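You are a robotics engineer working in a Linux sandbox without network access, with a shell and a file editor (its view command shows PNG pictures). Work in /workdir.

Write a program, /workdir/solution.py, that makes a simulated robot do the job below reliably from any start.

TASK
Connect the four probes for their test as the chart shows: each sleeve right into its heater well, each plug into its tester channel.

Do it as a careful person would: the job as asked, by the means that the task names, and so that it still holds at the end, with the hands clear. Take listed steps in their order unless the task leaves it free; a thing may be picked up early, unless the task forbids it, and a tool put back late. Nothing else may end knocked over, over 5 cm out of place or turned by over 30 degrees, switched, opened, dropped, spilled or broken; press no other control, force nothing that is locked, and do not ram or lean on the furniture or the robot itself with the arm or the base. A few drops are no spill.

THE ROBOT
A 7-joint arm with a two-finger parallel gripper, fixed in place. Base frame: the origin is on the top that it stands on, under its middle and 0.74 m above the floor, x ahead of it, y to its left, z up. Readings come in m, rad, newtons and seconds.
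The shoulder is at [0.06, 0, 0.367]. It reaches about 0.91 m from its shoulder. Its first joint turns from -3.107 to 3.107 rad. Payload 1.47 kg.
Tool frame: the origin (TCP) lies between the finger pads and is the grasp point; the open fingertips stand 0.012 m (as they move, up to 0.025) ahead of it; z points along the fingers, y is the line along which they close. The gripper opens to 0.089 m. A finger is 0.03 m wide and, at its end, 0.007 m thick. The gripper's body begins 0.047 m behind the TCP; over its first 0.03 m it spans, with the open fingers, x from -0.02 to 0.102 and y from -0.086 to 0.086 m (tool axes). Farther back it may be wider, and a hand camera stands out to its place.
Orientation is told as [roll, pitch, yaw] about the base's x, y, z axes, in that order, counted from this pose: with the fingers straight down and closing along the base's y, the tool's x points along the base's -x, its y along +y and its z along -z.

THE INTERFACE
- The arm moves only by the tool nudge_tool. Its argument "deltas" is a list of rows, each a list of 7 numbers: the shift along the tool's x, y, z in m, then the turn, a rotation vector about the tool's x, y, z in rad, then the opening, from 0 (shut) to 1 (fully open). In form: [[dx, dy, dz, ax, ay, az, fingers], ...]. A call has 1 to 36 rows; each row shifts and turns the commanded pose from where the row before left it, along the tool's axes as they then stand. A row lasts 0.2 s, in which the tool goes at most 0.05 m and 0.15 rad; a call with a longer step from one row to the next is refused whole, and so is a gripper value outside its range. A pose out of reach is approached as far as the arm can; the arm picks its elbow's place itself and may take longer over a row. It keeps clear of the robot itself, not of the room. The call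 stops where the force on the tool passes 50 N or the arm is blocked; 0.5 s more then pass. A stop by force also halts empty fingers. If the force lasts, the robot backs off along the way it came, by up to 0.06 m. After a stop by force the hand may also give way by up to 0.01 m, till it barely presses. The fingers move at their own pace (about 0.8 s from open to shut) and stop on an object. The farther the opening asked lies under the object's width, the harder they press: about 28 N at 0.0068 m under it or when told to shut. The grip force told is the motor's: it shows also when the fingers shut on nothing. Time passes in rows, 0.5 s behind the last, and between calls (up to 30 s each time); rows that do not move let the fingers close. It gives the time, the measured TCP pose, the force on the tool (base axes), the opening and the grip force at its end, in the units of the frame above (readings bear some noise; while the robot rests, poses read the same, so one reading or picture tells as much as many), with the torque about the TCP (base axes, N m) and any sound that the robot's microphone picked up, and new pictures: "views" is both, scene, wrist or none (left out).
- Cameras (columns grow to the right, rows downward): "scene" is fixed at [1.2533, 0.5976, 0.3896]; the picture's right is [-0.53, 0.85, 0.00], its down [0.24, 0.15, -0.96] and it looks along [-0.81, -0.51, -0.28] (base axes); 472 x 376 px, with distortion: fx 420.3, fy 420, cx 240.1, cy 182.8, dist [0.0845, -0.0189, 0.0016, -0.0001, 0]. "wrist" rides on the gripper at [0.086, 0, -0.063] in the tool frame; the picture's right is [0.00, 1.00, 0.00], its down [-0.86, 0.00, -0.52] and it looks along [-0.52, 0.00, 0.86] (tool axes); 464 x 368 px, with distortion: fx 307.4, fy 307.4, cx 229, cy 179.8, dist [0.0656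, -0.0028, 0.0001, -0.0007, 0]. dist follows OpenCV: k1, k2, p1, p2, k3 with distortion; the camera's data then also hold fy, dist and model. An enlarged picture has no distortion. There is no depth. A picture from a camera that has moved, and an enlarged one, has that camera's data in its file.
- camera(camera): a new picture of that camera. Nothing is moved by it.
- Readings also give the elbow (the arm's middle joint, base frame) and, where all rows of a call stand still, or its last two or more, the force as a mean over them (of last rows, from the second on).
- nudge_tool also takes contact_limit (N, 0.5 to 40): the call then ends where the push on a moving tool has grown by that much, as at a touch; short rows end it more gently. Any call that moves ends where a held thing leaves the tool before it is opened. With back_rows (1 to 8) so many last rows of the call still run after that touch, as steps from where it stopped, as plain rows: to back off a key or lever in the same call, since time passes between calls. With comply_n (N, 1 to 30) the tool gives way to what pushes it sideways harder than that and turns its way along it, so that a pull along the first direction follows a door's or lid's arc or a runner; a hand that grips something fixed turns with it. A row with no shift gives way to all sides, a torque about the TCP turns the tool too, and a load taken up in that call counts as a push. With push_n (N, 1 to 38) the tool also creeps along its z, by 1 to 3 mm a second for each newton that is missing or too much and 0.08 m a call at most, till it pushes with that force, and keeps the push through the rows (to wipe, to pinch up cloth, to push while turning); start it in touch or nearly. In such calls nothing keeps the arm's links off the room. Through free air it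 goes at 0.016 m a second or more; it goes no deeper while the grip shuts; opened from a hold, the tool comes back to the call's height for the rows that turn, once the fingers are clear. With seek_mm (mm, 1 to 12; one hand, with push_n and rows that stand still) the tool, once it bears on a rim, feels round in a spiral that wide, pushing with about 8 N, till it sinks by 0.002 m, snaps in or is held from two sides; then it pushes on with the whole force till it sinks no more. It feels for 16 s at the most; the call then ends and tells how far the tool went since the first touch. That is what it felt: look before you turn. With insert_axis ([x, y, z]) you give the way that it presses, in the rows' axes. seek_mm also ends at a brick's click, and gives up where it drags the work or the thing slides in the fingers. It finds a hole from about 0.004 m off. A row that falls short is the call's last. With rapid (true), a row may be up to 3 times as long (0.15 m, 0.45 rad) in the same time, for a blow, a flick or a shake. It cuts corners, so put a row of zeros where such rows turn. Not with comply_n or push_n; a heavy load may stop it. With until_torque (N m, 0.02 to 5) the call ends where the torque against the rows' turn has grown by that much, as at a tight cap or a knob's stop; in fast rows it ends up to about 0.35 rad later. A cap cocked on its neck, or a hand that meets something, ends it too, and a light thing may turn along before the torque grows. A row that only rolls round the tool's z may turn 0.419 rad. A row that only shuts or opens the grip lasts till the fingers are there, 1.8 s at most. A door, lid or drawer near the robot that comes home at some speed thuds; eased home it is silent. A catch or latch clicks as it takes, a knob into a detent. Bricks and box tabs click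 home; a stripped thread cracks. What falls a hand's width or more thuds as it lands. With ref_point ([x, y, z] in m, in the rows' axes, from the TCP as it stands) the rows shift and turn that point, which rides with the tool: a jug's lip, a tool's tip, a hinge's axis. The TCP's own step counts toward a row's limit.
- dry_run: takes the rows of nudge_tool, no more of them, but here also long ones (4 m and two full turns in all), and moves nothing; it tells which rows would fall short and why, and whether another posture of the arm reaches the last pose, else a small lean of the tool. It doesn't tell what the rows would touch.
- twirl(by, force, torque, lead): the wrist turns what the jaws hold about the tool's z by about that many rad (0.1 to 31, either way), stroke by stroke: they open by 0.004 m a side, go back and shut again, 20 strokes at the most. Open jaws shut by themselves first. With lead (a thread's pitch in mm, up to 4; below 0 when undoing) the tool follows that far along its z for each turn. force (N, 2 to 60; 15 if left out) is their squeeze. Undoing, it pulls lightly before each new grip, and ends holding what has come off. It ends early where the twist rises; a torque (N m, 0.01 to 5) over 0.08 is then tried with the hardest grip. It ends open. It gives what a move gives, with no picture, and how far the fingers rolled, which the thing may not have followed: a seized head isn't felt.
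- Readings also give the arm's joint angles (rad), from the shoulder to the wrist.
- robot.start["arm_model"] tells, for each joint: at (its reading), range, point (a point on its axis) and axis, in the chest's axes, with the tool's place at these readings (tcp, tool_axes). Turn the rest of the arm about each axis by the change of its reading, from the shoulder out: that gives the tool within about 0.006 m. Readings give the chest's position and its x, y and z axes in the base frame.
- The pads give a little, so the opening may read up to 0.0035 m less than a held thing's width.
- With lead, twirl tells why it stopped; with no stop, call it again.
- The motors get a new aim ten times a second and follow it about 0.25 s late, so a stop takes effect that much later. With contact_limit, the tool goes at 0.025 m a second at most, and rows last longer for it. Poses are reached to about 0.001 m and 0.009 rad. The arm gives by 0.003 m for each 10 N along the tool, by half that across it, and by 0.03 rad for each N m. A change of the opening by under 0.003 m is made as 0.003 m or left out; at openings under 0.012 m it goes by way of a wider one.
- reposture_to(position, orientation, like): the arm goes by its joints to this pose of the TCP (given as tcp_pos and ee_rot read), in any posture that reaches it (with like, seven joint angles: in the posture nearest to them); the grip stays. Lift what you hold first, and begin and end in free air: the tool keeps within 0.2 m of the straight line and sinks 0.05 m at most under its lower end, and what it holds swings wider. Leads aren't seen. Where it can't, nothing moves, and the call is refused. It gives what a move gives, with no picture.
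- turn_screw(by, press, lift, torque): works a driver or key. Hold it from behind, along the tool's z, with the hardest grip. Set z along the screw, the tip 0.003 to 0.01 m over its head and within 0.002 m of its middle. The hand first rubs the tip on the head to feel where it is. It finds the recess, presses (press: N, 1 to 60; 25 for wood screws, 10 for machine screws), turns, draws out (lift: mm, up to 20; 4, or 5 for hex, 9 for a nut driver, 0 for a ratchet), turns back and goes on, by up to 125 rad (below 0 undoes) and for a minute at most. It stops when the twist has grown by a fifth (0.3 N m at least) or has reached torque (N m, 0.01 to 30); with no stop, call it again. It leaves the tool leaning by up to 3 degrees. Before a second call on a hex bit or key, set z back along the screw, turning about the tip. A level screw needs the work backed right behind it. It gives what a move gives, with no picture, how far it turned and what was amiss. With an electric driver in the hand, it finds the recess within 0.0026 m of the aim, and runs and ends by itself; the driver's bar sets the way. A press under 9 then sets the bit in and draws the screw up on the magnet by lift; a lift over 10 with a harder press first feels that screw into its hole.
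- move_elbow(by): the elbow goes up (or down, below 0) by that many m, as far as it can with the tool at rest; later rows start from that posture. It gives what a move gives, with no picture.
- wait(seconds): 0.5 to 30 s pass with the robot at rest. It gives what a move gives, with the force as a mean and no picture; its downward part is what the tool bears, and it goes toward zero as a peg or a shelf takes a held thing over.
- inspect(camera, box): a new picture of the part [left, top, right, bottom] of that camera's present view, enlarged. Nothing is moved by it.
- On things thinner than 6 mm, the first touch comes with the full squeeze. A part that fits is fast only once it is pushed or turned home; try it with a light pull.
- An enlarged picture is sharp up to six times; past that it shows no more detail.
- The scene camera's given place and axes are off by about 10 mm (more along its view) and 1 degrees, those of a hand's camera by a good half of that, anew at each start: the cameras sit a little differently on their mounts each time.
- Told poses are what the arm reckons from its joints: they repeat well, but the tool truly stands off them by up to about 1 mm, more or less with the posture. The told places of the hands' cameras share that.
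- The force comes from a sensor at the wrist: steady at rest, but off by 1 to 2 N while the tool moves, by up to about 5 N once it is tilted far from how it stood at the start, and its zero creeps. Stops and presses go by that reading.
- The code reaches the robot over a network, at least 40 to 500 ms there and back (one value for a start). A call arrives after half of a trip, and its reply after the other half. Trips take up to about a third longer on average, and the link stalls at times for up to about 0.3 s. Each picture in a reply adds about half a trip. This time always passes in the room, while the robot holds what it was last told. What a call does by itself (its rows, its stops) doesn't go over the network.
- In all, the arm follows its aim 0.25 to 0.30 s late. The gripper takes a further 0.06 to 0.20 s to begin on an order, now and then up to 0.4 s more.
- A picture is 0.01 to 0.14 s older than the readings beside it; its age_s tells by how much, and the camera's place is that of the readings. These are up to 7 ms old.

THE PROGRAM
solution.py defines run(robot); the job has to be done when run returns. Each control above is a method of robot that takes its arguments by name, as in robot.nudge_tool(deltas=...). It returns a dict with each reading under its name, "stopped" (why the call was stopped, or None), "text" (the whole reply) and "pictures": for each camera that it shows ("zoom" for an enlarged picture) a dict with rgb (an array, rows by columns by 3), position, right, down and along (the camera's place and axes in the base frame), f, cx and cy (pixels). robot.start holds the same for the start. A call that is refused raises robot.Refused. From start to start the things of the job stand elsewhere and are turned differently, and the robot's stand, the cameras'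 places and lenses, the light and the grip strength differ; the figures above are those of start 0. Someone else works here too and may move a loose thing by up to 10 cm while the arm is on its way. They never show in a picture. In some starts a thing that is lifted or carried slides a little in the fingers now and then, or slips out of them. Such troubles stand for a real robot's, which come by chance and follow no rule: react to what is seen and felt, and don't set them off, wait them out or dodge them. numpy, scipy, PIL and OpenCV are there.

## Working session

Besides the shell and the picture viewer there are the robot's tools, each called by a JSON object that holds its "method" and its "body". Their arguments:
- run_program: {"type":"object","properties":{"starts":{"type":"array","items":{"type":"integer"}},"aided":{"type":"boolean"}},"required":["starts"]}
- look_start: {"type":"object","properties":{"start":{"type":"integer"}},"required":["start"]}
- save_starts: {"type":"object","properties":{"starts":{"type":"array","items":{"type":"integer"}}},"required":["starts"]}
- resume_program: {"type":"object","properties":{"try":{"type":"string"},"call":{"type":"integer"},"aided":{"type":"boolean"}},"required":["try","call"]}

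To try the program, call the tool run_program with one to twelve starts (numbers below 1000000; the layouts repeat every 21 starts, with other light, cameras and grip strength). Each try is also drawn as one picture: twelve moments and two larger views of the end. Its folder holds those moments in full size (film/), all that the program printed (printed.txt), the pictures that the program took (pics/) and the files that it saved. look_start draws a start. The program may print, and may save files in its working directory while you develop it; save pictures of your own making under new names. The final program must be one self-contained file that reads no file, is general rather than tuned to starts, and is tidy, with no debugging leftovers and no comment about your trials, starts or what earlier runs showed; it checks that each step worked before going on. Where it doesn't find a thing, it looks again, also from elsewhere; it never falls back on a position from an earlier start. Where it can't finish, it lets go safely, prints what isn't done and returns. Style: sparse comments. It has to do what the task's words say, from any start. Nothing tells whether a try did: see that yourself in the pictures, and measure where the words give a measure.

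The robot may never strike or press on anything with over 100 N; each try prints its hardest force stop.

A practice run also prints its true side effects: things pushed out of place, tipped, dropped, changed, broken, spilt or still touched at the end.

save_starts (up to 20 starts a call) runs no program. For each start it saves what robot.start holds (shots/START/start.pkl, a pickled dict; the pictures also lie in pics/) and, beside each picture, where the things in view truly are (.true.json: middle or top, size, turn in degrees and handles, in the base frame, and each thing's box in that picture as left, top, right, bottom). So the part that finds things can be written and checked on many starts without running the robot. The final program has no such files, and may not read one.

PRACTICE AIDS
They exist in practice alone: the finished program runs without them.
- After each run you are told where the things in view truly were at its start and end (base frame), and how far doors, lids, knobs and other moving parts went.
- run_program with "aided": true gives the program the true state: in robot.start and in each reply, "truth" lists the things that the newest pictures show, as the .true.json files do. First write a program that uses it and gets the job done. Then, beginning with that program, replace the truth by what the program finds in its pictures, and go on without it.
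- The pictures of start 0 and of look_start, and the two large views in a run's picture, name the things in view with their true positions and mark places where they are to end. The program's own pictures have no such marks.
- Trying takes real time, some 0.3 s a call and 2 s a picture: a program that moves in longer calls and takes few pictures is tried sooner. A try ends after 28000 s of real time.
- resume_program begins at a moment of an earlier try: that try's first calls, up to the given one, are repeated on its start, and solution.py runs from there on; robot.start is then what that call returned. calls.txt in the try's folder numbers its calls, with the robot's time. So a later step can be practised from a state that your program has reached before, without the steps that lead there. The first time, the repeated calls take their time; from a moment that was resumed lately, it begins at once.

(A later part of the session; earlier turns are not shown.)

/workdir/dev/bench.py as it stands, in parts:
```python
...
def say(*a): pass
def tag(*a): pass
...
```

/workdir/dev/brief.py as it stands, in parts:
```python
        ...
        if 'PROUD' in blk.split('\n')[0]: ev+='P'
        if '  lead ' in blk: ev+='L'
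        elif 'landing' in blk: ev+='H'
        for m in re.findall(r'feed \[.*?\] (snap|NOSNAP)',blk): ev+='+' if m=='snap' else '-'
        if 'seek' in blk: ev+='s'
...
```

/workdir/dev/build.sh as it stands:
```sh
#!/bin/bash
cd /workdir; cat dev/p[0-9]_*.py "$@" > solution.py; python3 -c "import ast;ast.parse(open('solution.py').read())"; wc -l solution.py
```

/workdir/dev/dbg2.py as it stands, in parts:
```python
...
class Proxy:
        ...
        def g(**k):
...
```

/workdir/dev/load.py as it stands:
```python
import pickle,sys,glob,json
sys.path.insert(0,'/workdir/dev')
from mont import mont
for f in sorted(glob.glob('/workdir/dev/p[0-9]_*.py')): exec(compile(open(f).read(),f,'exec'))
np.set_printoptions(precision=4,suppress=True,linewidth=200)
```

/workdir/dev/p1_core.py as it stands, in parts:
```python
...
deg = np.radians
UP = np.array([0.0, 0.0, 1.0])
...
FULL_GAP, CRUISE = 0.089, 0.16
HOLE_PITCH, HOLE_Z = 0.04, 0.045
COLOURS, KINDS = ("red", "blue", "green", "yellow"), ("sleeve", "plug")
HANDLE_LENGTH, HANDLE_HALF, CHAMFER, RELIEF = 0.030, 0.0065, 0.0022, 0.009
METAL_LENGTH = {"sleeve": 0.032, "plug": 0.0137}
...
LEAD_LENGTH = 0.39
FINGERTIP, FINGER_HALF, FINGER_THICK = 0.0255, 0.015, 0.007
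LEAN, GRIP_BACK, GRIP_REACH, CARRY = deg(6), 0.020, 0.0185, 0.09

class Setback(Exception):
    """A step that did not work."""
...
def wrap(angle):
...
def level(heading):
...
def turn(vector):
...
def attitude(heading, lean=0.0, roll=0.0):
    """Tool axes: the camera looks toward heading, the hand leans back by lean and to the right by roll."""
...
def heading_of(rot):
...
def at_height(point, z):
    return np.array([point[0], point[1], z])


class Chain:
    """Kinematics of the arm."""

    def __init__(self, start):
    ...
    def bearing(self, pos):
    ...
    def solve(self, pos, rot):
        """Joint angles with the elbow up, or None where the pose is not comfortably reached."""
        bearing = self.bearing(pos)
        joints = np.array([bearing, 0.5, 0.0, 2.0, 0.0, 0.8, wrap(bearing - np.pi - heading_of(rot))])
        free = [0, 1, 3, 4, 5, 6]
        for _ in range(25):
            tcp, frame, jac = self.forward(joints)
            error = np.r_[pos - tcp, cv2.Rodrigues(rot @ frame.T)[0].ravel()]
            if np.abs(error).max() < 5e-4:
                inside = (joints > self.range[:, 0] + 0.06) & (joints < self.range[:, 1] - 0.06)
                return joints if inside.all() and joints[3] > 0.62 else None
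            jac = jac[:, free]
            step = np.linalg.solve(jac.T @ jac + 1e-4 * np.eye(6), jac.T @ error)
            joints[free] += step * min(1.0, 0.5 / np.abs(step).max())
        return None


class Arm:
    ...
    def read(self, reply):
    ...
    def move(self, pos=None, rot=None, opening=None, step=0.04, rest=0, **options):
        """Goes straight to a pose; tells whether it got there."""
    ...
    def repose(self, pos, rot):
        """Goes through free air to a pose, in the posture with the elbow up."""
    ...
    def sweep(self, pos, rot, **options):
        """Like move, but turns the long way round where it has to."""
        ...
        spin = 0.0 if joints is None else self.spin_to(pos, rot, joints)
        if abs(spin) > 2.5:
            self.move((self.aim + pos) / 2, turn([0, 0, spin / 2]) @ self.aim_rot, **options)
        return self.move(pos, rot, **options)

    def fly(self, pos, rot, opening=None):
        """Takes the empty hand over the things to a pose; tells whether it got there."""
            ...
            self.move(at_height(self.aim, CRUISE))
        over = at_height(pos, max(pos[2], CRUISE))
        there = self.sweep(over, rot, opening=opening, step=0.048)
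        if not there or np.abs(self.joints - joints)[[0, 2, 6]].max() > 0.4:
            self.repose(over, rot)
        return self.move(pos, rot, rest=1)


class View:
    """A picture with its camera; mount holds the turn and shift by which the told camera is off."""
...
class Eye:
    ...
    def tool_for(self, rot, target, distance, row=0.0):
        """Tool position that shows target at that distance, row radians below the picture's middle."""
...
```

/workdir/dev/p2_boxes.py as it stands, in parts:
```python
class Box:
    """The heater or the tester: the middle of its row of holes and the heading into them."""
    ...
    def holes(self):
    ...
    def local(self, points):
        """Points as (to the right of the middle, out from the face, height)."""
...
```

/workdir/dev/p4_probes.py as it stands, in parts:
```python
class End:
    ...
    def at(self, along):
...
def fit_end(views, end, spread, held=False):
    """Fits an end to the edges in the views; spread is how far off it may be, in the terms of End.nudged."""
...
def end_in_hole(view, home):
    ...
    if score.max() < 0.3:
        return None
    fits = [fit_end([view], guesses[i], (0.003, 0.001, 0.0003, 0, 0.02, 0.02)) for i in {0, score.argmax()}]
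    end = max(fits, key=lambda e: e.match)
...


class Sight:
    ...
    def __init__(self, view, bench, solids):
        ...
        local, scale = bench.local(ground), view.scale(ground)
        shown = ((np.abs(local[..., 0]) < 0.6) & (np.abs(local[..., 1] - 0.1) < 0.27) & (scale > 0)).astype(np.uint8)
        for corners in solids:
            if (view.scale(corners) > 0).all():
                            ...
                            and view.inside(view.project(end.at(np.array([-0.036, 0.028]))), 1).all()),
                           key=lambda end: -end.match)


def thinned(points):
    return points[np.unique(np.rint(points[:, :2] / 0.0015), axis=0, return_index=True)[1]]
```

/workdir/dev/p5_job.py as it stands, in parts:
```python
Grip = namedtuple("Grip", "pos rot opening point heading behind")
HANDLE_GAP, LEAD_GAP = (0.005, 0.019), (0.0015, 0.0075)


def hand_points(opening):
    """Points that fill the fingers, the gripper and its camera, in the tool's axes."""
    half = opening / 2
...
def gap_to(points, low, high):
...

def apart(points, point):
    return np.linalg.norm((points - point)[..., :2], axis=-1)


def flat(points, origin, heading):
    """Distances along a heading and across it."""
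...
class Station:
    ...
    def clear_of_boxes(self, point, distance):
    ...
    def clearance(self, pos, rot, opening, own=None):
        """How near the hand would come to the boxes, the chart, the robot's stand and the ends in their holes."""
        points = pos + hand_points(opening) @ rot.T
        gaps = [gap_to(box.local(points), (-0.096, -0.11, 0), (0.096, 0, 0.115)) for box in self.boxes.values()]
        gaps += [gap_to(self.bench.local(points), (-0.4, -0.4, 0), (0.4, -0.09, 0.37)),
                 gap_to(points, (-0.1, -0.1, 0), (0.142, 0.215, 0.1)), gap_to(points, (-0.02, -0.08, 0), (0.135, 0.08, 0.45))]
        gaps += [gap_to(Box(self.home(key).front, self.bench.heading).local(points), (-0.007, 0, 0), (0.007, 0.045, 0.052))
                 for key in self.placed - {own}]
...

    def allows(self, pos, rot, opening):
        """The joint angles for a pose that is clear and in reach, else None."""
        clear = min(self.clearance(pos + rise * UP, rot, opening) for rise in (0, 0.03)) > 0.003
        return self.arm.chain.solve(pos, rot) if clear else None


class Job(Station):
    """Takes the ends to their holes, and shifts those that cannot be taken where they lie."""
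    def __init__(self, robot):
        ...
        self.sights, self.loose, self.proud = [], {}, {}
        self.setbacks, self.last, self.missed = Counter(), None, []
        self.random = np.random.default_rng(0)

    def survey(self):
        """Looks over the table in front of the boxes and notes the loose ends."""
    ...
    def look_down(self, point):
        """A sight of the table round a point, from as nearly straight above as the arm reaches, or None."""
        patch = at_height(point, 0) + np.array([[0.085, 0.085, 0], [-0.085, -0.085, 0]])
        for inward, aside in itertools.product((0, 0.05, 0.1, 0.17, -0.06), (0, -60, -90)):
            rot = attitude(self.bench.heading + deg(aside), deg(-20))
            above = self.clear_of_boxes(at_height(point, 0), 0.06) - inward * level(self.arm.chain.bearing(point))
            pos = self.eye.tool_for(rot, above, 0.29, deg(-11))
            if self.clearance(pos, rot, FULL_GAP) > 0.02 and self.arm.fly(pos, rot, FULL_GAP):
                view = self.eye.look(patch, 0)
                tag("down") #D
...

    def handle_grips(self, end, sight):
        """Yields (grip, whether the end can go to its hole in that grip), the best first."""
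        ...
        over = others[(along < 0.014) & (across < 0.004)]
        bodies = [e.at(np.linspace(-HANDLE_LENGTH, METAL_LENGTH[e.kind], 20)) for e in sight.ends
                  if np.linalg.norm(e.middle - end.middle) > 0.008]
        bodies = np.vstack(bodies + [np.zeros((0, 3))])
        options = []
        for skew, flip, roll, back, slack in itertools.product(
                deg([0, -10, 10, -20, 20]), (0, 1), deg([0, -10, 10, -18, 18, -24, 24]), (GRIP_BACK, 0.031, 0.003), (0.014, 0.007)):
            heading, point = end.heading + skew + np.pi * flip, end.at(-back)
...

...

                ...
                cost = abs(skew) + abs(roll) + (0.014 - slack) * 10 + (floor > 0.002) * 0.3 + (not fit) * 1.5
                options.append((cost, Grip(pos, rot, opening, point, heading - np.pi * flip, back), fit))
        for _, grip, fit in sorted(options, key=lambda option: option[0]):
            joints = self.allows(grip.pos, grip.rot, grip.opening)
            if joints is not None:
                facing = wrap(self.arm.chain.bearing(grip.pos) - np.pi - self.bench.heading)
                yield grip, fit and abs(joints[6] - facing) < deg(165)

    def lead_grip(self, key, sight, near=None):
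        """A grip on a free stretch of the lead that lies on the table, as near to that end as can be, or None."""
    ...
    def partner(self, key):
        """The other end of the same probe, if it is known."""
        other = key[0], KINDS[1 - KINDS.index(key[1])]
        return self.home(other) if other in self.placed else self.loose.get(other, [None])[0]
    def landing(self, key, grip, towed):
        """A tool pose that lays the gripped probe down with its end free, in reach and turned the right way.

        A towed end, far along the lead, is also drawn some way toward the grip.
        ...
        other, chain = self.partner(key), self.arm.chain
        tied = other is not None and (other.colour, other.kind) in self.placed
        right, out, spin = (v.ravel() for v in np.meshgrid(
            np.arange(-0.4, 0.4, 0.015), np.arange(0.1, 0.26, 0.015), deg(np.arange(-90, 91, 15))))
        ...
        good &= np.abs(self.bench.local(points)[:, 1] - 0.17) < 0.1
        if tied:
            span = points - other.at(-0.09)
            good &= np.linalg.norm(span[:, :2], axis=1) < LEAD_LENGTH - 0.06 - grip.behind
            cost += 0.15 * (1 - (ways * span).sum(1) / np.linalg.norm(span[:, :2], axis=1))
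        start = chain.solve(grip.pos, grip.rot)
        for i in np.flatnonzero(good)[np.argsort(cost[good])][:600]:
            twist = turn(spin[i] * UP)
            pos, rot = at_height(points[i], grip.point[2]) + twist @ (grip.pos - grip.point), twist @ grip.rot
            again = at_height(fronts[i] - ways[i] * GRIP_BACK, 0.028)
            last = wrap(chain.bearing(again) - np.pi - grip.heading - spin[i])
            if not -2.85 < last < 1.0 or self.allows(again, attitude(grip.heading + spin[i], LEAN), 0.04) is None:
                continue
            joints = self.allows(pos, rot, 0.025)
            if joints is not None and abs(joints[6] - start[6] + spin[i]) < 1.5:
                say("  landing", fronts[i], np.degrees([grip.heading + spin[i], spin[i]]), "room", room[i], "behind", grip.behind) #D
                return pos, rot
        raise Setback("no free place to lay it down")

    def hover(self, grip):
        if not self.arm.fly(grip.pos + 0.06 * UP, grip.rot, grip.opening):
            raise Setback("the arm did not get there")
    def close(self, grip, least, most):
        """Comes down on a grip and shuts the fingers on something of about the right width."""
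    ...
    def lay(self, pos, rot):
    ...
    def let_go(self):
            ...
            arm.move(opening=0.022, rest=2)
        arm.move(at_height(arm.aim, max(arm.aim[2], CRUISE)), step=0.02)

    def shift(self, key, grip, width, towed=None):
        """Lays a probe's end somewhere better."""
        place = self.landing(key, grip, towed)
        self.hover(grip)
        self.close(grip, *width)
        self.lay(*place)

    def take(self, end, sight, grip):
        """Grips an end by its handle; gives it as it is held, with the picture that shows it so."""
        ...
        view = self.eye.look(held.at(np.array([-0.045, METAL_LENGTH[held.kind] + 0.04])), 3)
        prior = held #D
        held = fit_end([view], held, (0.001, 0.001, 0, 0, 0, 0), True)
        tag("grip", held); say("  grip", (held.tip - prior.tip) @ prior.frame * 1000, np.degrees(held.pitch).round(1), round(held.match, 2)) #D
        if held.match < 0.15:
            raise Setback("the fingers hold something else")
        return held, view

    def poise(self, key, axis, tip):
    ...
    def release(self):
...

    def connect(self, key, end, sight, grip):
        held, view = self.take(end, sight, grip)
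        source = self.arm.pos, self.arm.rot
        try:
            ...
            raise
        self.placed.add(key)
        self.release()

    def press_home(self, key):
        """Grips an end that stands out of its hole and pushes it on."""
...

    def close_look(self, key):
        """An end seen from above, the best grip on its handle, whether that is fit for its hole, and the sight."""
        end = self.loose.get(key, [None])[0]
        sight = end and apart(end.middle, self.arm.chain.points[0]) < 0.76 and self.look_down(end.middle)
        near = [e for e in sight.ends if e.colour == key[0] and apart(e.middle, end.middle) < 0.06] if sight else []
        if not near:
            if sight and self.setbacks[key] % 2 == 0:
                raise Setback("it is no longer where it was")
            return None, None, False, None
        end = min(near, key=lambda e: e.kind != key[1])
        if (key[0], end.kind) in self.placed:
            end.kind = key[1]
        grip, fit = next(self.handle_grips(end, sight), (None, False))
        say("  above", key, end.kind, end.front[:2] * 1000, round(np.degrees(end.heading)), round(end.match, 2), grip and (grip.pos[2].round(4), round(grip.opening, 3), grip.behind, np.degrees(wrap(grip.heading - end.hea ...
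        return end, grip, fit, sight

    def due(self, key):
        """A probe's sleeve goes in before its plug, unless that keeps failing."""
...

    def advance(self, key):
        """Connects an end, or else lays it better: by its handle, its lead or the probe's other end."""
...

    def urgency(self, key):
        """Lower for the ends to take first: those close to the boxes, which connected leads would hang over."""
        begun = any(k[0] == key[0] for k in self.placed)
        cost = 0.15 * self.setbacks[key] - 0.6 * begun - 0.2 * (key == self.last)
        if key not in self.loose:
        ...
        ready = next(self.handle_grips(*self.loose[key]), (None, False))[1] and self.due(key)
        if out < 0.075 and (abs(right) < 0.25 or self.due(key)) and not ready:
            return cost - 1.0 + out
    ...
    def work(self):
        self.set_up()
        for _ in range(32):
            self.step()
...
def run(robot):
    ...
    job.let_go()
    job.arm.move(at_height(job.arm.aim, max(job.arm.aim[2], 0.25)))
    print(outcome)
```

View /tmp/m.png

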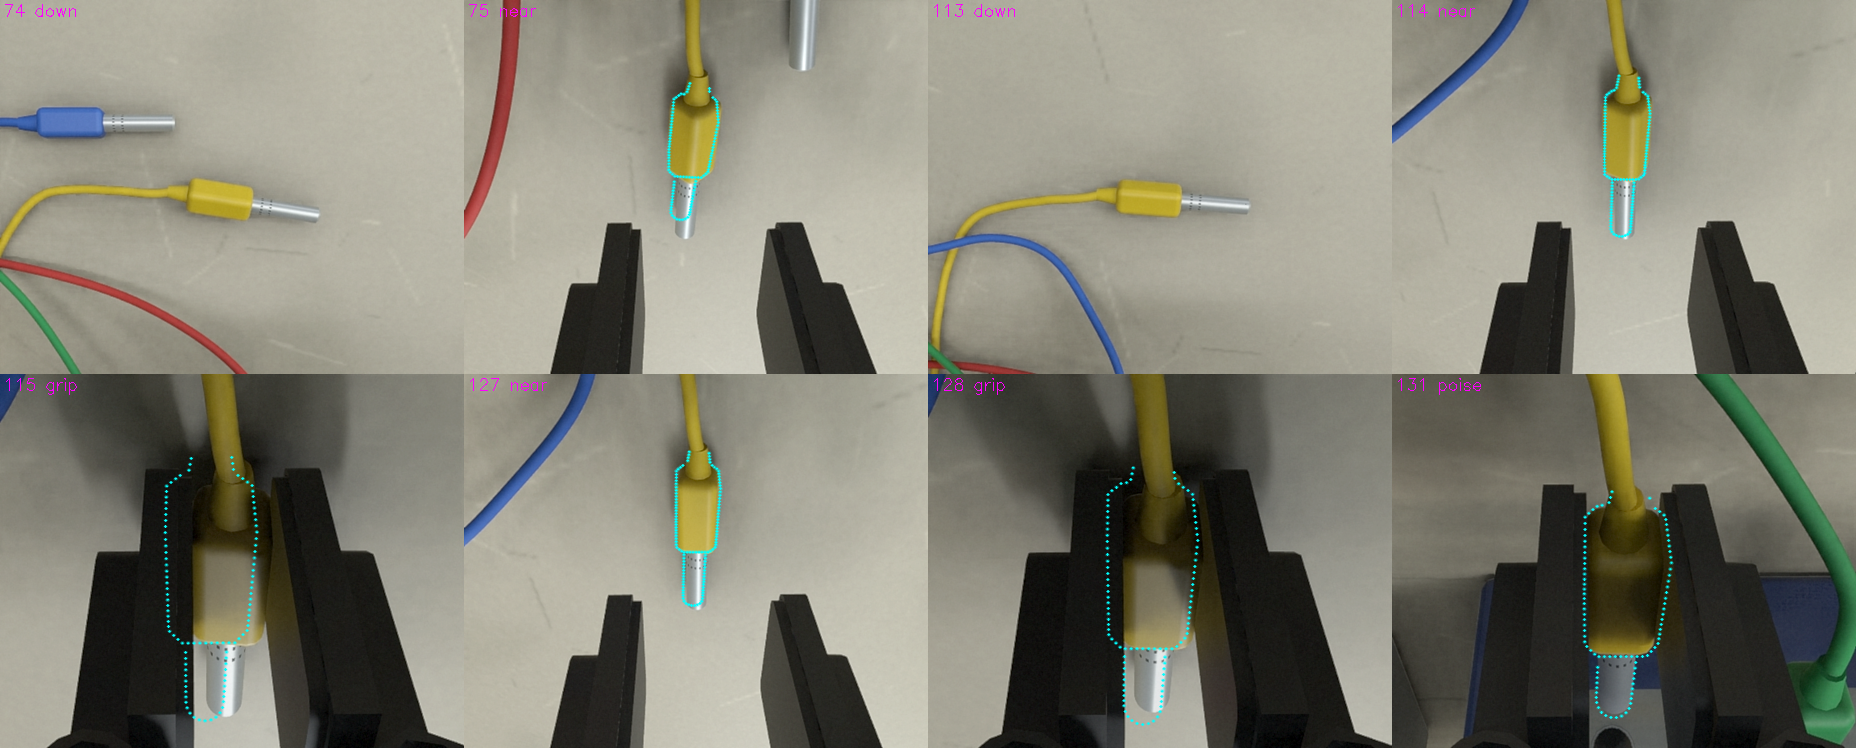

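```bash
cd /workdir; mkdir -p dev/v17; cp dev/p[0-9]_*.py dev/v17/; python3 - <<'E'
import re
def sub(f,a,b,n=1):
    s=open(f).read(); assert s.count(a)>=1,(f,a); assert n!=1 or s.count(a)==1,(f,a,s.count(a)); open(f,'w').write(s.replace(a,b))
C,P,J='dev/p1_core.py','dev/p4_probes.py','dev/p5_job.py'
sub(C,'HOLE_PITCH, HOLE_Z = 0.04, 0.045\n','HOLE_PITCH, HOLE_Z = 0.04, 0.045\nBENCH_HALF, BENCH_DEPTH = 0.5, 0.305\n')
sub(C,'inside.all() and joints[3] > 0.62 else None','inside.all() and 0.62 < joints[3] < 3.05 else None')
sub(C,'''        if abs(spin) > 2.5:
            self.move((self.aim + pos) / 2, turn([0, 0, spin / 2]) @ self.aim_rot, **options)
        return self.move(pos, rot, **options)
''','''        if abs(spin) > 2.5 and not self.move((self.aim + pos) / 2, turn([0, 0, spin / 2]) @ self.aim_rot, **options):
            return False
        return self.move(pos, rot, **options)
''')
sub(C,'''        over = at_height(pos, max(pos[2], CRUISE))
        there = self.sweep(over, rot, opening=opening, step=0.048)
        if not there or np.abs(self.joints - joints)[[0, 2, 6]].max() > 0.4:
            self.repose(over, rot)
        return self.move(pos, rot, rest=1)
''','''        # Folded up, the arm swings its elbow about in long turns unless it goes by its joints.
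        if max(joints[3], self.joints[3]) > 2.8 and np.abs(joints - self.joints)[[0, 6]].max() > 0.9:
            self.move(raised(self.aim, CRUISE + 0.07))
            self.repose(raised(pos, CRUISE + 0.07), rot)
        there = self.sweep(raised(pos, CRUISE), rot, opening=opening, step=0.048)
        if not there or np.abs(self.joints - joints)[[0, 2, 6]].max() > 0.4:
            there = self.repose(raised(pos, CRUISE), rot) or there
        return there and self.move(pos, rot, rest=1)
''')
sub(C,'''    return np.array([point[0], point[1], z])
''','''    return np.array([point[0], point[1], z])


def raised(point, z):
    return at_height(point, max(point[2], z))
''')
sub(P,'''        shown = ((np.abs(local[..., 0]) < 0.6) & (np.abs(local[..., 1] - 0.1) < 0.27) & (scale > 0)).astype(np.uint8)
''','''        shown = (np.abs(local[..., 0]) < BENCH_HALF) & (local[..., 1] > -0.17) & (local[..., 1] < BENCH_DEPTH)
        shown = (shown & (scale > 0)).astype(np.uint8)
''')
sub(J,'''        """How near the hand would come to the boxes, the chart, the robot's stand and the ends in their holes."""''',
'''        """How near the hand would come to the boxes, the chart, the shelf, the robot and the ends in their holes."""''')
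sub(J,'''        gaps += [gap_to(self.bench.local(points), (-0.4, -0.4, 0), (0.4, -0.09, 0.37)),
                 gap_to(points, (-0.1, -0.1, 0), (0.142, 0.215, 0.1)), gap_to(points, (-0.02, -0.08, 0), (0.135, 0.08, 0.45))]
''','''        gaps += [gap_to(self.bench.local(points), *solid) for solid in ROOM] + [gap_to(points, *solid) for solid in STAND]
''')
sub(J,'''HANDLE_GAP, LEAD_GAP = (0.005, 0.019), (0.0015, 0.0075)
''','''HANDLE_GAP, LEAD_GAP = (0.005, 0.019), (0.0015, 0.0075)
# Solids by two corners: the chart and the shelf in the bench's terms; the robot's plate, column and post.
ROOM = ((-0.4, -0.4, 0), (0.4, -0.09, 0.37)), ((0.52, 0.28, 0), (1, 1, 1))
STAND = ((-0.1, -0.1, 0), (0.142, 0.215, 0.1)), ((0, -0.08, 0), (0.135, 0.08, 0.45)), ((-0.2, 0.1, 0), (0, 0.24, 1))
''')
sub(J,'''        """The joint angles for a pose that is clear and in reach, else None."""
        clear = min(self.clearance(pos + rise * UP, rot, opening) for rise in (0, 0.03)) > 0.003
        return self.arm.chain.solve(pos, rot) if clear else None
''','''        """The joint angles for a pose that is clear and can be reached from above, else None."""
        if min(self.clearance(pos + rise * UP, rot, opening) for rise in (0, 0.03)) < 0.003:
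            return None
        above = self.arm.chain.solve(pos + HOVER * UP, rot)
        return None if above is None or abs(above[6]) > 2.96 else self.arm.chain.solve(pos, rot)
''')
sub(C,'LEAN, GRIP_BACK, GRIP_REACH, CARRY = deg(6), 0.020, 0.0185, 0.09','LEAN, GRIP_BACK, GRIP_REACH, HOVER, CARRY = deg(6), 0.020, 0.0185, 0.06, 0.09')
sub(J,'''        self.setbacks, self.last, self.missed = Counter(), None, []
''','''        self.setbacks, self.used, self.stuck, self.missed, self.last = Counter(), Counter(), set(), [], None
''')
sub(J,'''        for inward, aside in itertools.product((0, 0.05, 0.1, 0.17, -0.06), (0, -60, -90)):
            rot = attitude(self.bench.heading + deg(aside), deg(-20))
            above = self.clear_of_boxes(at_height(point, 0), 0.06) - inward * level(self.arm.chain.bearing(point))
            pos = self.eye.tool_for(rot, above, 0.29, deg(-11))
            if self.clearance(pos, rot, FULL_GAP) > 0.02 and self.arm.fly(pos, rot, FULL_GAP):
''','''        for inward, aside, distance in itertools.product((0, 0.05, -0.06, 0.1, 0.17), (0, -60, -90), (0.29, 0.4)):
            rot = attitude(self.bench.heading + deg(aside), deg(-20))
            above = self.clear_of_boxes(at_height(point, 0), 0.06) - inward * level(self.arm.chain.bearing(point))
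            pos = self.eye.tool_for(rot, above, distance, deg(-11))
            joints = self.arm.chain.solve(pos, rot)
            fine = joints is not None and joints[3] < 2.9 and self.clearance(pos, rot, FULL_GAP) > 0.02
            if fine and self.arm.fly(pos, rot, FULL_GAP):
''')
sub(J,'deg([0, -10, 10, -18, 18, -24, 24])','deg([0, -10, 10, -18, 18])')
sub(J,'''        bodies = [e.at(np.linspace(-HANDLE_LENGTH, METAL_LENGTH[e.kind], 20)) for e in sight.ends
                  if np.linalg.norm(e.middle - end.middle) > 0.008]
        bodies = np.vstack(bodies + [np.zeros((0, 3))])
        options = []
''','''        bodies, options = sight.bodies_beside(end), []
''')
sub(P,'''                           key=lambda end: -end.match)
''','''                           key=lambda end: -end.match)

    def bodies_beside(self, end):
        """Points along the axes of the other ends."""
        others = [other for other in self.ends if np.linalg.norm(other.middle - end.middle) > 0.008]
        return np.reshape([e.at(np.linspace(-HANDLE_LENGTH, METAL_LENGTH[e.kind], 20)) for e in others], (-1, 3))
''')
sub(J,'''options.append((cost, Grip(pos, rot, opening, point, heading - np.pi * flip, back), fit))
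        for _, grip, fit in sorted(options, key=lambda option: option[0]):
            joints = self.allows(grip.pos, grip.rot, grip.opening)
            if joints is not None:
''','''options.append((cost, Grip(pos, rot, opening, point, heading - np.pi * flip, back), fit, flip))
        for _, grip, fit, flip in sorted(options, key=lambda option: option[0]):
            joints = self.allows(grip.pos, grip.rot, grip.opening)
            if joints is not None and (flip or joints[6] < 2.3):
''')
sub(J,'''free, in reach and turned the right way.
''','''free, in reach and turned the right way, or None.
''')
sub(J,'''        start = chain.solve(grip.pos, grip.rot)
        for i in np.flatnonzero(good)[np.argsort(cost[good])][:600]:
''','''        bearing = chain.bearing(points.T)
        last = wrap(bearing - np.pi - grip.heading - spin)
        good &= (last > -2.85) & (last < 1.0)
        good &= np.abs(chain.solve(grip.pos, grip.rot)[6] + bearing - chain.bearing(grip.pos) - spin) < 2.9
        cost += 0.1 * np.maximum(np.abs(last + 1.0) - 1.55, 0)
        for i in np.flatnonzero(good)[np.argsort(cost[good])][:400]:
''')
sub(J,'''            last = wrap(chain.bearing(again) - np.pi - grip.heading - spin[i])
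            if not -2.85 < last < 1.0 or self.allows(again, attitude(grip.heading + spin[i], LEAN), 0.04) is None:
                continue
            joints = self.allows(pos, rot, 0.025)
            if joints is not None and abs(joints[6] - start[6] + spin[i]) < 1.5:
''','''            poses = (again, attitude(grip.heading + spin[i], LEAN), 0.04), (pos, rot, 0.025)
            if all(self.allows(*pose) is not None for pose in poses):
''')
sub(J,'''        raise Setback("no free place to lay it down")
''','''        return None
''')
sub(J,'grip.pos + 0.06 * UP','grip.pos + HOVER * UP')
sub(J,'arm.move(at_height(arm.aim, max(arm.aim[2], CRUISE)), step=0.02)','arm.move(raised(arm.aim, CRUISE), step=0.02)')
sub(J,'job.arm.move(at_height(job.arm.aim, max(job.arm.aim[2], 0.25)))','job.arm.move(raised(job.arm.aim, 0.25))')
sub(J,'''        """Lays a probe's end somewhere better."""
        place = self.landing(key, grip, towed)
        self.hover(grip)
        self.close(grip, *width)
        self.lay(*place)
''','''        """Lays a probe's end somewhere better; tells whether there was a grip and a place for that."""
        place = grip and self.landing(key, grip, towed)
        if place:
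            self.hover(grip)
            self.close(grip, *width)
            self.lay(*place)
        return bool(place)
''')
sub(J,'''        prior = held #D
        held = fit_end([view], held, (0.001, 0.001, 0, 0, 0, 0), True)
        tag("grip", held); say("  grip", (held.tip - prior.tip) @ prior.frame * 1000, np.degrees(held.pitch).round(1), round(held.match, 2)) #D
        if held.match < 0.15:
            raise Setback("the fingers hold something else")
        return held, view
''','''        seen = fit_end([view], held, (0.001, 0.001, 0, 0, 0, 0), True)
        tag("grip", seen); say("  grip", (seen.tip - held.tip) @ held.frame * 1000, np.degrees(held.pitch).round(1), round(seen.match, 2)) #D
        return seen if np.linalg.norm(seen.tip - held.tip) < 0.0025 else held, view
''')
sub(J,'''    def connect(self, key, end, sight, grip):
        held, view = self.take(end, sight, grip)
''','''    def connect(self, key, end, sight):
        grip, fit = next(self.handle_grips(end, sight), (None, False)) if end else (None, False)
        if not fit or not self.due(key):
            return False
        held, view = self.take(end, sight, grip)
''')
sub(J,'''        self.placed.add(key)
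        self.release()
''','''        self.placed.add(key)
        self.release()
        return True
''')
s=open(J).read()
a=s.index('    def close_look('); b=s.index('    def due(')
s=s[:a]+'''    def close_look(self, key):
        """An end as seen from above and that sight, if it lies in reach."""
        end = self.loose.get(key, [None])[0]
        sight = end and apart(end.middle, self.arm.chain.points[0]) < 0.76 and self.look_down(end.middle)
        near = [e for e in sight.ends if e.colour == key[0] and apart(e.middle, end.middle) < 0.06] if sight else []
        if not near:
            if sight and self.setbacks[key] % 2 == 0:
                raise Setback("it is no longer where it was")
            return None, None
        end = min(near, key=lambda e: e.kind != key[1])
        if (key[0], end.kind) in self.placed:
            end.kind = key[1]
        grip, fit = next(self.handle_grips(end, sight), (None, False)); say("  above", key, end.kind, end.front[:2] * 1000, round(np.degrees(end.heading)), round(end.match, 2), grip and (grip.pos[2].round(4), round(grip.opening, 3), grip.behind, np.degrees(wrap(grip.heading - end.heading)).round(), grip.rot[2, 1].round(2)), fit) #D
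        return end, sight

'''+s[b:]
a=s.index('    def advance('); b=s.index('    def urgency(')
s=s[:a]+'''    def shift_handle(self, key, end, sight, towed=None):
        grips = itertools.islice(self.handle_grips(end, sight), 0, 40, 8) if end else ()
        return any(self.shift(key, grip, HANDLE_GAP, towed) for grip, _ in grips)

    def shift_lead(self, key, *_):
        grip = min(filter(None, (self.lead_grip(key, s) for s in self.sights)), key=lambda g: g.behind, default=None)
        sight = grip and self.look_down(grip.point)
        grip = sight and self.lead_grip(key, sight, grip.point)
        if not grip:
            return False
        say("  lead", grip.point, np.degrees(grip.heading).round(), grip.behind.round(3)) #D
        self.missed.append(grip.point)
        return self.shift(key, grip, LEAD_GAP, self.loose.get(key, [None])[0]) and self.missed.pop() is not None

    def tow(self, key, *_):
        """Draws an end nearer by the probe's other end."""
        end, sight = self.close_look((key[0], other_kind(key[1])))
        return bool(end) and self.shift_handle((key[0], end.kind), end, sight, self.loose.get(key, [None])[0])

    def strokes(self, end, sight):
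        """Yields (position, axes, way) for fingertips set behind a handle or on it, the best first."""
        bodies, options = sight.bodies_beside(end), []
        busy = np.vstack([spots for colour, spots in sight.spots.items() if colour != end.colour] + [[[9, 9, 9]]])
        for heading, back, lean, flip in itertools.product(
                self.bench.heading + deg(np.arange(0, 360, 30)), (0.027, 0.012, 0.007, 0.002, -0.003, -0.008, -0.012),
                deg([4, 8]), (0, 1)):
            way, rot = -level(heading), attitude(heading + np.pi * flip, 0 if flip else lean)
            tip = at_height(end.middle - back * way, 0 if back > 0.02 else 2 * HANDLE_HALF)
            goal, askew = end.middle + 0.03 * way, abs(np.cos(heading - end.heading))
            along, across = flat(bodies, tip, heading)
            out = self.bench.local(goal)[1]
            if askew < 0.75 and out < 0.27 and not ((along < 0.021) & (across < 0.014)).any():
                cost = (0.3 * askew - 10 * back + lean + 0.1 * flip + 20 * max(0.1 - out, 0)
                        + 20 * max(0.025 - apart(busy, goal).min(), 0))
                options.append((cost, tip - FINGERTIP * rot[:, 2], rot, way))
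        for _, pos, rot, way in sorted(options, key=lambda option: option[0]):
            if all(self.allows(place, rot, 0) is not None for place in (pos, pos + STROKE * way)):
                yield pos, rot, way

    def stroke(self, key, end, sight):
        """Rolls or pushes a handle aside with the shut fingertips, where there is no room to grip it."""
        pos, rot, way = next(self.strokes(end, sight), [None] * 3) if end else [None] * 3
        if pos is None:
            return False
        arm = self.arm
        self.hover(Grip(pos, rot, 0, *[None] * 3))
        arm.move(pos + 0.02 * UP, contact_limit=6, step=0.005, rest=1)
        if not arm.stopped:
            arm.move(pos - 0.003 * UP, contact_limit=3, step=0.002)
        say("  stroke", (pos + FINGERTIP * rot[:, 2] - end.middle) * 1000, way, "touch", (arm.pos - pos) * 1000) #D
        if arm.pos[2] - pos[2] > 0.016:
            raise Setback("something is in the fingers' way")
        arm.move(arm.aim + STROKE * way, push_n=4, step=0.004)
        say("  stroked", (arm.pos - pos) * 1000, arm.wrench[0], arm.stopped) #D
        arm.move(arm.aim + 0.004 * way + 0.02 * UP, step=0.01)
        return True

    def advance(self, key):
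        """Connects an end or else lays it better, by the first means that fits and has not been used too often."""
        end, sight = self.close_look(key)
        key = (key[0], end.kind) if end else key
        hemmed = end and self.bench.local(end.middle)[1] < HEMMED
        ranks = {self.connect: 0, self.shift_handle: 1.5, self.shift_lead: 3.2, self.tow: 4.1,
                 self.stroke: 1.6 if hemmed else 4.7}
        for means in sorted(ranks, key=lambda m: ranks[m] + self.used[key, m] * (0.5 if m == self.stroke else 1)):
            self.used[key, means] += 1
            if means(key, end, sight):
                self.stuck.clear()
                return
            self.used[key, means] -= 1
        self.stuck.add(key)
        raise Setback("no part of the probe can be gripped")

'''+s[b:]
open(J,'w').write(s)
sub(J,'other = key[0], KINDS[1 - KINDS.index(key[1])]','other = key[0], other_kind(key[1])')
sub(J,'''def apart(''','''def other_kind(kind):
    return KINDS[1 - KINDS.index(kind)]


def apart(''')
sub(J,'HANDLE_GAP, LEAD_GAP = (0.005, 0.019), (0.0015, 0.0075)\n','HANDLE_GAP, LEAD_GAP = (0.005, 0.0195), (0.0015, 0.0075)\nHEMMED, STROKE = 0.075, 0.06\n')
sub(J,'cost = 0.15 * self.setbacks[key] - 0.6 * begun - 0.2 * (key == self.last)','cost = 0.15 * self.setbacks[key] - 0.35 * begun - 0.2 * (key == self.last) + 1.5 * (key in self.stuck)')
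sub(J,'if out < 0.075 and','if out < HEMMED and')
sub(J,'for _ in range(32):','for _ in range(45):')
E
dev/build.sh dev/dbg2.py; cat dev/bench.py
```

```text
1445 solution.py
exec(open('/workdir/dev/load.py').read())
def say(*a): pass
def tag(*a): pass
def cases(tagname, pattern='runs/01[5-9]_*'):
    for r in sorted(glob.glob(pattern)):
        try: L=pickle.load(open(r+'/log.pkl','rb'))
        except Exception: continue
        for i,l in enumerate(L):
            if l.get('tag')==tagname and l.get('truth'):
                e=End(*l['ends'][0]); t=[t for t in l['truth'] if e.colour in t['name'] and e.kind in t['name']]
                if t: yield r[5:],i,L,View(l['P'],l['mount']),e,t[0]
def mid(e): return e.at((METAL_LENGTH[e.kind]-HANDLE_LENGTH)/2)
def drawn(v,ends):
    im=(np.clip((v.rgb/255.)**0.75,0,1)*255).astype(np.uint8)
    for e,c in zip(ends,((0,255,255),(255,0,255))):
        p,n,k=silhouette(v,e)
        for q in v.project(e.front+p@e.frame.T): cv2.circle(im,(int(q[0]*16),int(q[1]*16)),12,c,-1,cv2.LINE_AA,4)
    return im
```

```bash
cd /workdir; python3 - <<'E'
J='dev/p5_job.py'; s=open(J).read()
a='''        self.missed.append(grip.point)
        return self.shift(key, grip, LEAD_GAP, self.loose.get(key, [None])[0]) and self.missed.pop() is not None
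'''
b='''        try:
            return self.shift(key, grip, LEAD_GAP, self.loose.get(key, [None])[0])
        except Setback:
            self.missed.append(grip.point)
            raise
'''
assert a in s; open(J,'w').write(s.replace(a,b))
E
cat > dev/off.py <<'E'
exec(open('/workdir/dev/load.py').read())
import time
def say(*a): print(*a)
def tag(*a): pass
class Fake: pass
def state(run, i):
    """Job as at picture i (surveys before it), and the sight of that picture."""
    L=pickle.load(open(run+'/log.pkl','rb')); r=Fake(); r.start=pickle.load(open('/workdir/shots/11/start.pkl','rb'))
    j=Job(r); j.eye.mount[:]=L[i]['mount']; j.boxes={k:Box(*v) for k,v in L[0]['boxes'].items()}; j.wiring=L[0]['wiring']; j.placed=set(L[i]['placed'])
    j.bench=Box((j.boxes["sleeve"].middle+j.boxes["plug"].middle)/2,j.boxes["sleeve"].heading)
    views=[View(l['P'],j.eye.mount) for l in L[:i+1] if l.get('tag')=='survey'][-2:]
    it=iter(views); j.look_at=lambda *a,**k: next(it); j.survey()
    return j, j.sight(View(L[i]['P'],j.eye.mount))
E
cat > /tmp/t.py <<'E'
exec(open('/workdir/dev/off.py').read())
for run,i,c in (('018_start11',19,'red'),('017_start12',28,'red'),('017_start4',45,'red'),('017_start9',28,'red'),('017_start13',55,'green'),('017_start13',77,'green'),('017_start13',101,'green'),('018_start16',16,'red')):
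    print('--',run); j,s=state('runs/'+run,i); e=[e for e in s.ends if e.colour==c][0]
    t=time.time(); st=next(j.strokes(e,s),None)
    print(j.bench.local(e.middle), st and ((st[0]+FINGERTIP*st[1][:,2]-e.middle)*1000, st[2], st[1][:,2]), round(time.time()-t,1))
    t=time.time()
    for g,fit in itertools.islice(j.handle_grips(e,s),0,40,8):
        p=j.landing((c,e.kind),g,None); print(np.degrees(heading_of(g.rot)).round(),g.behind,fit,p and p[0])
        if p: break
    print(round(time.time()-t,1))
E
python3 /tmp/t.py
```

```text
-- 018_start11
loose bp(207,284,176) rp(152,25,-179) rs(601,25,-0) gp(213,175,173) gs(654,104,-2) yp(287,100,-157) bs(655,256,-6) ys(722,211,11)
[-0.0776  0.0239  0.0065] (array([-0.0056, -2.    ,  6.5   ]), array([ 0.0028,  1.    , -0.    ]), array([-0.0002, -0.0698, -0.9976])) 0.0
0.3
-- 017_start12
loose bp(257,272,-179) rp(159,50,178) gp(472,101,-134) rs(606,14,-4) bs(706,277,3) yp(259,171,-172) gs(869,93,-28) ys(704,222,4)
[-0.0849  0.0149  0.0065] (array([-0.0294,  7.9999,  6.5   ]), array([-0.0037,  1.    , -0.    ]), array([ 0.0003, -0.0698, -0.9976])) 0.0
0.2
-- 017_start4
loose bp(207,138,-175) bs(654,177,-2) rp(354,138,-180) ys(830,94,-6) yp(384,129,176)
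[0.1907 0.1372 0.0065] (array([-0.0241, 27.    , -6.5   ]), array([ 0.0009, -1.    , -0.    ]), array([ 0.,  0., -1.])) 0.0
0.0
-- 017_start9
loose bp(219,214,-171) gs(784,97,6) gp(342,153,169) yp(298,111,178) bs(663,280,7) ys(740,150,15) rp(305,90,-161)
[0.1909 0.0943 0.0065] (array([ -0.0405, -27.    ,  -6.5   ]), array([ 0.0015,  1.    , -0.    ]), array([-0.0002, -0.1392, -0.9903])) 0.0
0.0
-- 017_start13
loose gp(157,176,170) gs(580,172,34) yp(246,232,173) ys(686,175,12)
[-0.0591  0.1622  0.0065] (array([ 13.4409, -23.4167,  -6.5   ]), array([-0.4978,  0.8673, -0.    ]), array([ 0.0347, -0.0605, -0.9976])) 0.0
  landing [0.5797 0.2113 0.    ] [-11.6837 -45.    ] room 0.03215221449556935 behind 0.02
-147.0 0.02 False [0.5601 0.2153 0.0303]
0.2
-- 017_start13
loose gp(149,184,156) gs(557,152,50)
[-0.0361  0.1418  0.0065] (array([ 23.3485, -13.559 ,  -6.5   ]), array([-0.8648,  0.5022, -0.    ]), array([ 0.0603, -0.035 , -0.9976])) 0.0
  landing [0.5947 0.1963 0.    ] [-13.6467 -60.    ] room 0.033047660057099346 behind 0.02
-134.0 0.02 False [0.5752 0.201  0.0303]
0.2
-- 017_start13
loose gp(293,162,163) gs(694,142,61)
[-0.1791  0.1284  0.0065] (array([-23.3485,  13.559 ,  -6.5   ]), array([ 0.8648, -0.5022, -0.    ]), array([-0.0603,  0.035 , -0.9976])) 0.0
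  landing [0.6995 0.151  0.    ] [149.9484  90.    ] room 0.03159859017878189 behind 0.003
60.0 0.003 False [0.7041 0.1483 0.0281]
0.2
-- 018_start16
loose rp(145,126,-172) bp(174,214,175) bs(621,172,-7) rs(574,68,5) yp(198,82,-173) gs(733,92,-0) gp(303,119,-153) ys(643,119,-1)
[-0.0996  0.0663  0.0065] (array([  0.0266, -27.    ,  -6.5   ]), array([-0.001,  1.   , -0.   ]), array([ 0.0001, -0.0698, -0.9976])) 0.0
  landing [0.5759 0.2752 0.    ] [ -7.6244 -15.    ] room 0.03634929289993974 behind 0.02
-173.0 0.02 False [0.5561 0.2779 0.0267]
0.2
```

```bash
cd /workdir; cat > dev/ed.py <<'E'
C,B,H,P,J=['dev/'+f for f in ('p1_core.py','p2_boxes.py','p3_chart.py','p4_probes.py','p5_job.py')]
def sub(f,a,b):
    s=open(f).read(); assert s.count(a)==1,(f,a,s.count(a)); open(f,'w').write(s.replace(a,b))
def between(f,a,b,new):
    s=open(f).read(); i=s.index(a); k=s.index(b,i); open(f,'w').write(s[:i]+new+s[k:])
E
python3 - <<'E'
exec(open('dev/ed.py').read())
sub(J,'def handle_grips(self, end, sight):','def handle_grips(self, end, sight, flips=(0, 1)):')
sub(J,'deg([0, -10, 10, -20, 20]), (0, 1), deg(','deg([0, -10, 10, -20, 20]), flips, deg(')
sub(J,'''        """A tool pose that lays the gripped probe down with its end free, in reach and turned the right way, or None.
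''','''        """(Cost, tool pose) for laying the gripped probe down with its end free, in reach and turned right, or None.
''')
sub(J,'''        tied = other is not None and (other.colour, other.kind) in self.placed
''','')
sub(J,'''        if tied:
            span = points - other.at(-0.09)
            good &= np.linalg.norm(span[:, :2], axis=1) < LEAD_LENGTH - 0.06 - grip.behind
            cost += 0.15 * (1 - (ways * span).sum(1) / np.linalg.norm(span[:, :2], axis=1))
''','''        if other:
            span = apart(points, other.at(-0.09))
            cost += 0.15 * (1 - (ways * (points - other.at(-0.09))).sum(1) / span)
            if (other.colour, other.kind) in self.placed:
                good &= span < LEAD_LENGTH - 0.06 - grip.behind
''')
sub(J,'''                return pos, rot
        return None
''','''                return cost[i] + 0.5 * abs(rot[2, 1]), (pos, rot)
        return None
''')
between(J,'    def shift(self','    def take(','''    def shift(self, key, grips, width, towed=None):
        """Lays a probe's end somewhere better in one of the grips; tells whether there was a place for it."""
        plans = [(*plan, grip) for grip in grips if (plan := self.landing(key, grip, towed))]
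        if not plans:
            return False
        _, place, grip = min(plans, key=lambda plan: plan[0])
        say("  shift", place[0], np.degrees(heading_of(grip.rot)).round(), grip.behind, grip.rot[2, 1].round(2), grip.pos[2].round(4)) #D
        self.hover(grip)
        self.close(grip, *width)
        self.lay(*place)
        return True

''')
between(J,'    def shift_handle(','    def shift_lead(','''    def shift_handle(self, key, end, sight, towed=None):
        best = [next(self.handle_grips(end, sight, [flip]), None) for flip in (0, 1) if end]
        return self.shift(key, [grip for grip, _ in filter(None, best)], HANDLE_GAP, towed)

''')
sub(J,'self.shift(key, grip, LEAD_GAP,','self.shift(key, [grip], LEAD_GAP,')
sub(J,'''        busy = np.vstack([spots for colour, spots in sight.spots.items() if colour != end.colour] + [[[9, 9, 9]]])
''','''        busy = np.vstack([spots for colour, spots in sight.spots.items() if colour != end.colour] + [[[9, 9, 9]]])
''')
sub(J,'''                cost = (0.3 * askew - 10 * back + lean + 0.1 * flip + 20 * max(0.1 - out, 0)
                        + 20 * max(0.025 - apart(busy, goal).min(), 0))
''','''                along, across = flat(bodies, goal, heading)
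                cost = (0.3 * askew - 10 * back + lean + 0.1 * flip + 20 * max(0.1 - out, 0)
                        + 10 * max(0.025 - apart(busy, goal).min(), 0) + ((along < 0.03) & (across < 0.025)).any())
''')
E
sed -i 's/    for g,fit in itertools.islice(j.handle_grips(e,s),0,40,8):/    for g,fit in filter(None,[next(j.handle_grips(e,s,[f]),None) for f in (0,1)]):/; /if p: break/d' /tmp/t.py; python3 /tmp/t.py | grep -v ^loose
```

```text
-- 018_start11
[-0.0776  0.0239  0.0065] (array([-0.0056, -2.    ,  6.5   ]), array([ 0.0028,  1.    , -0.    ]), array([-0.0002, -0.0698, -0.9976])) 0.0
0.2
-- 017_start12
[-0.0849  0.0149  0.0065] (array([-0.0294,  7.9999,  6.5   ]), array([-0.0037,  1.    , -0.    ]), array([ 0.0003, -0.0698, -0.9976])) 0.0
0.2
-- 017_start4
[0.1907 0.1372 0.0065] (array([-0.0241, 27.    , -6.5   ]), array([ 0.0009, -1.    , -0.    ]), array([ 0.,  0., -1.])) 0.0
0.0
-- 017_start9
[0.1909 0.0943 0.0065] (array([10.3833, -6.0156,  6.5   ]), array([ 0.8653, -0.5013, -0.    ]), array([ 0.,  0., -1.])) 0.0
0.0
-- 017_start13
[-0.0591  0.1622  0.0065] (array([ 13.4409, -23.4167,  -6.5   ]), array([-0.4978,  0.8673, -0.    ]), array([ 0.0347, -0.0605, -0.9976])) 0.0
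  landing [0.5797 0.2113 0.    ] [-11.6837 -45.    ] room 0.03215221449556935 behind 0.02
-147.0 0.02 False 0.11124195943883018
0.2
-- 017_start13
[-0.0361  0.1418  0.0065] (array([ 23.3485, -13.559 ,  -6.5   ]), array([-0.8648,  0.5022, -0.    ]), array([ 0.0603, -0.035 , -0.9976])) 0.0
  landing [0.5347 0.2264 0.    ] [146.3533  90.    ] room 0.03983425117672112 behind 0.02
56.0 0.02 False 0.47544886520876384
  landing [0.5947 0.1963 0.    ] [-13.6467 -60.    ] room 0.033047660057099346 behind 0.02
-134.0 0.02 False 0.1451146599286984
0.4
-- 017_start13
[-0.1791  0.1284  0.0065] (array([-23.3485,  13.559 ,  -6.5   ]), array([ 0.8648, -0.5022, -0.    ]), array([-0.0603,  0.035 , -0.9976])) 0.0
  landing [0.6995 0.151  0.    ] [149.9484  90.    ] room 0.03159859017878189 behind 0.003
60.0 0.003 False 0.40171855326002137
  landing [0.7295 0.1509 0.    ] [-15.0516 -75.    ] room 0.03327300911121681 behind 0.02
-120.0 0.02 False 0.13499128183159692
0.3
-- 018_start16
[-0.0996  0.0663  0.0065] (array([  0.0266, -27.    ,  -6.5   ]), array([-0.001,  1.   , -0.   ]), array([ 0.0001, -0.0698, -0.9976])) 0.0
  landing [0.5909 0.2753 0.    ] [7.3756 0.    ] room 0.03189449855615015 behind 0.02
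7.0 0.02 False 0.2752027333077647
  landing [0.5909 0.2753 0.    ] [7.3756 0.    ] room 0.03189449855615015 behind 0.02
-173.0 0.02 False 0.18839960839359937
0.2
```

```bash
cd /workdir; python3 - <<'E'
s=open('dev/brief.py').read()
s=s.replace("        if '  lead ' in blk: ev+='L'\n        elif 'landing' in blk: ev+='H'\n","        if '  stroke ' in blk: ev+='S'\n        elif '  shift ' in blk: ev+='L' if '  lead ' in blk else 'T' if blk.count(' above ')>1 or (' above ' in blk and h[2] not in blk.split(' above ')[1][:22]) else 'H'\n")
open('dev/brief.py','w').write(s)
E
dev/build.sh dev/dbg2.py
```

```text
1452 solution.py
```

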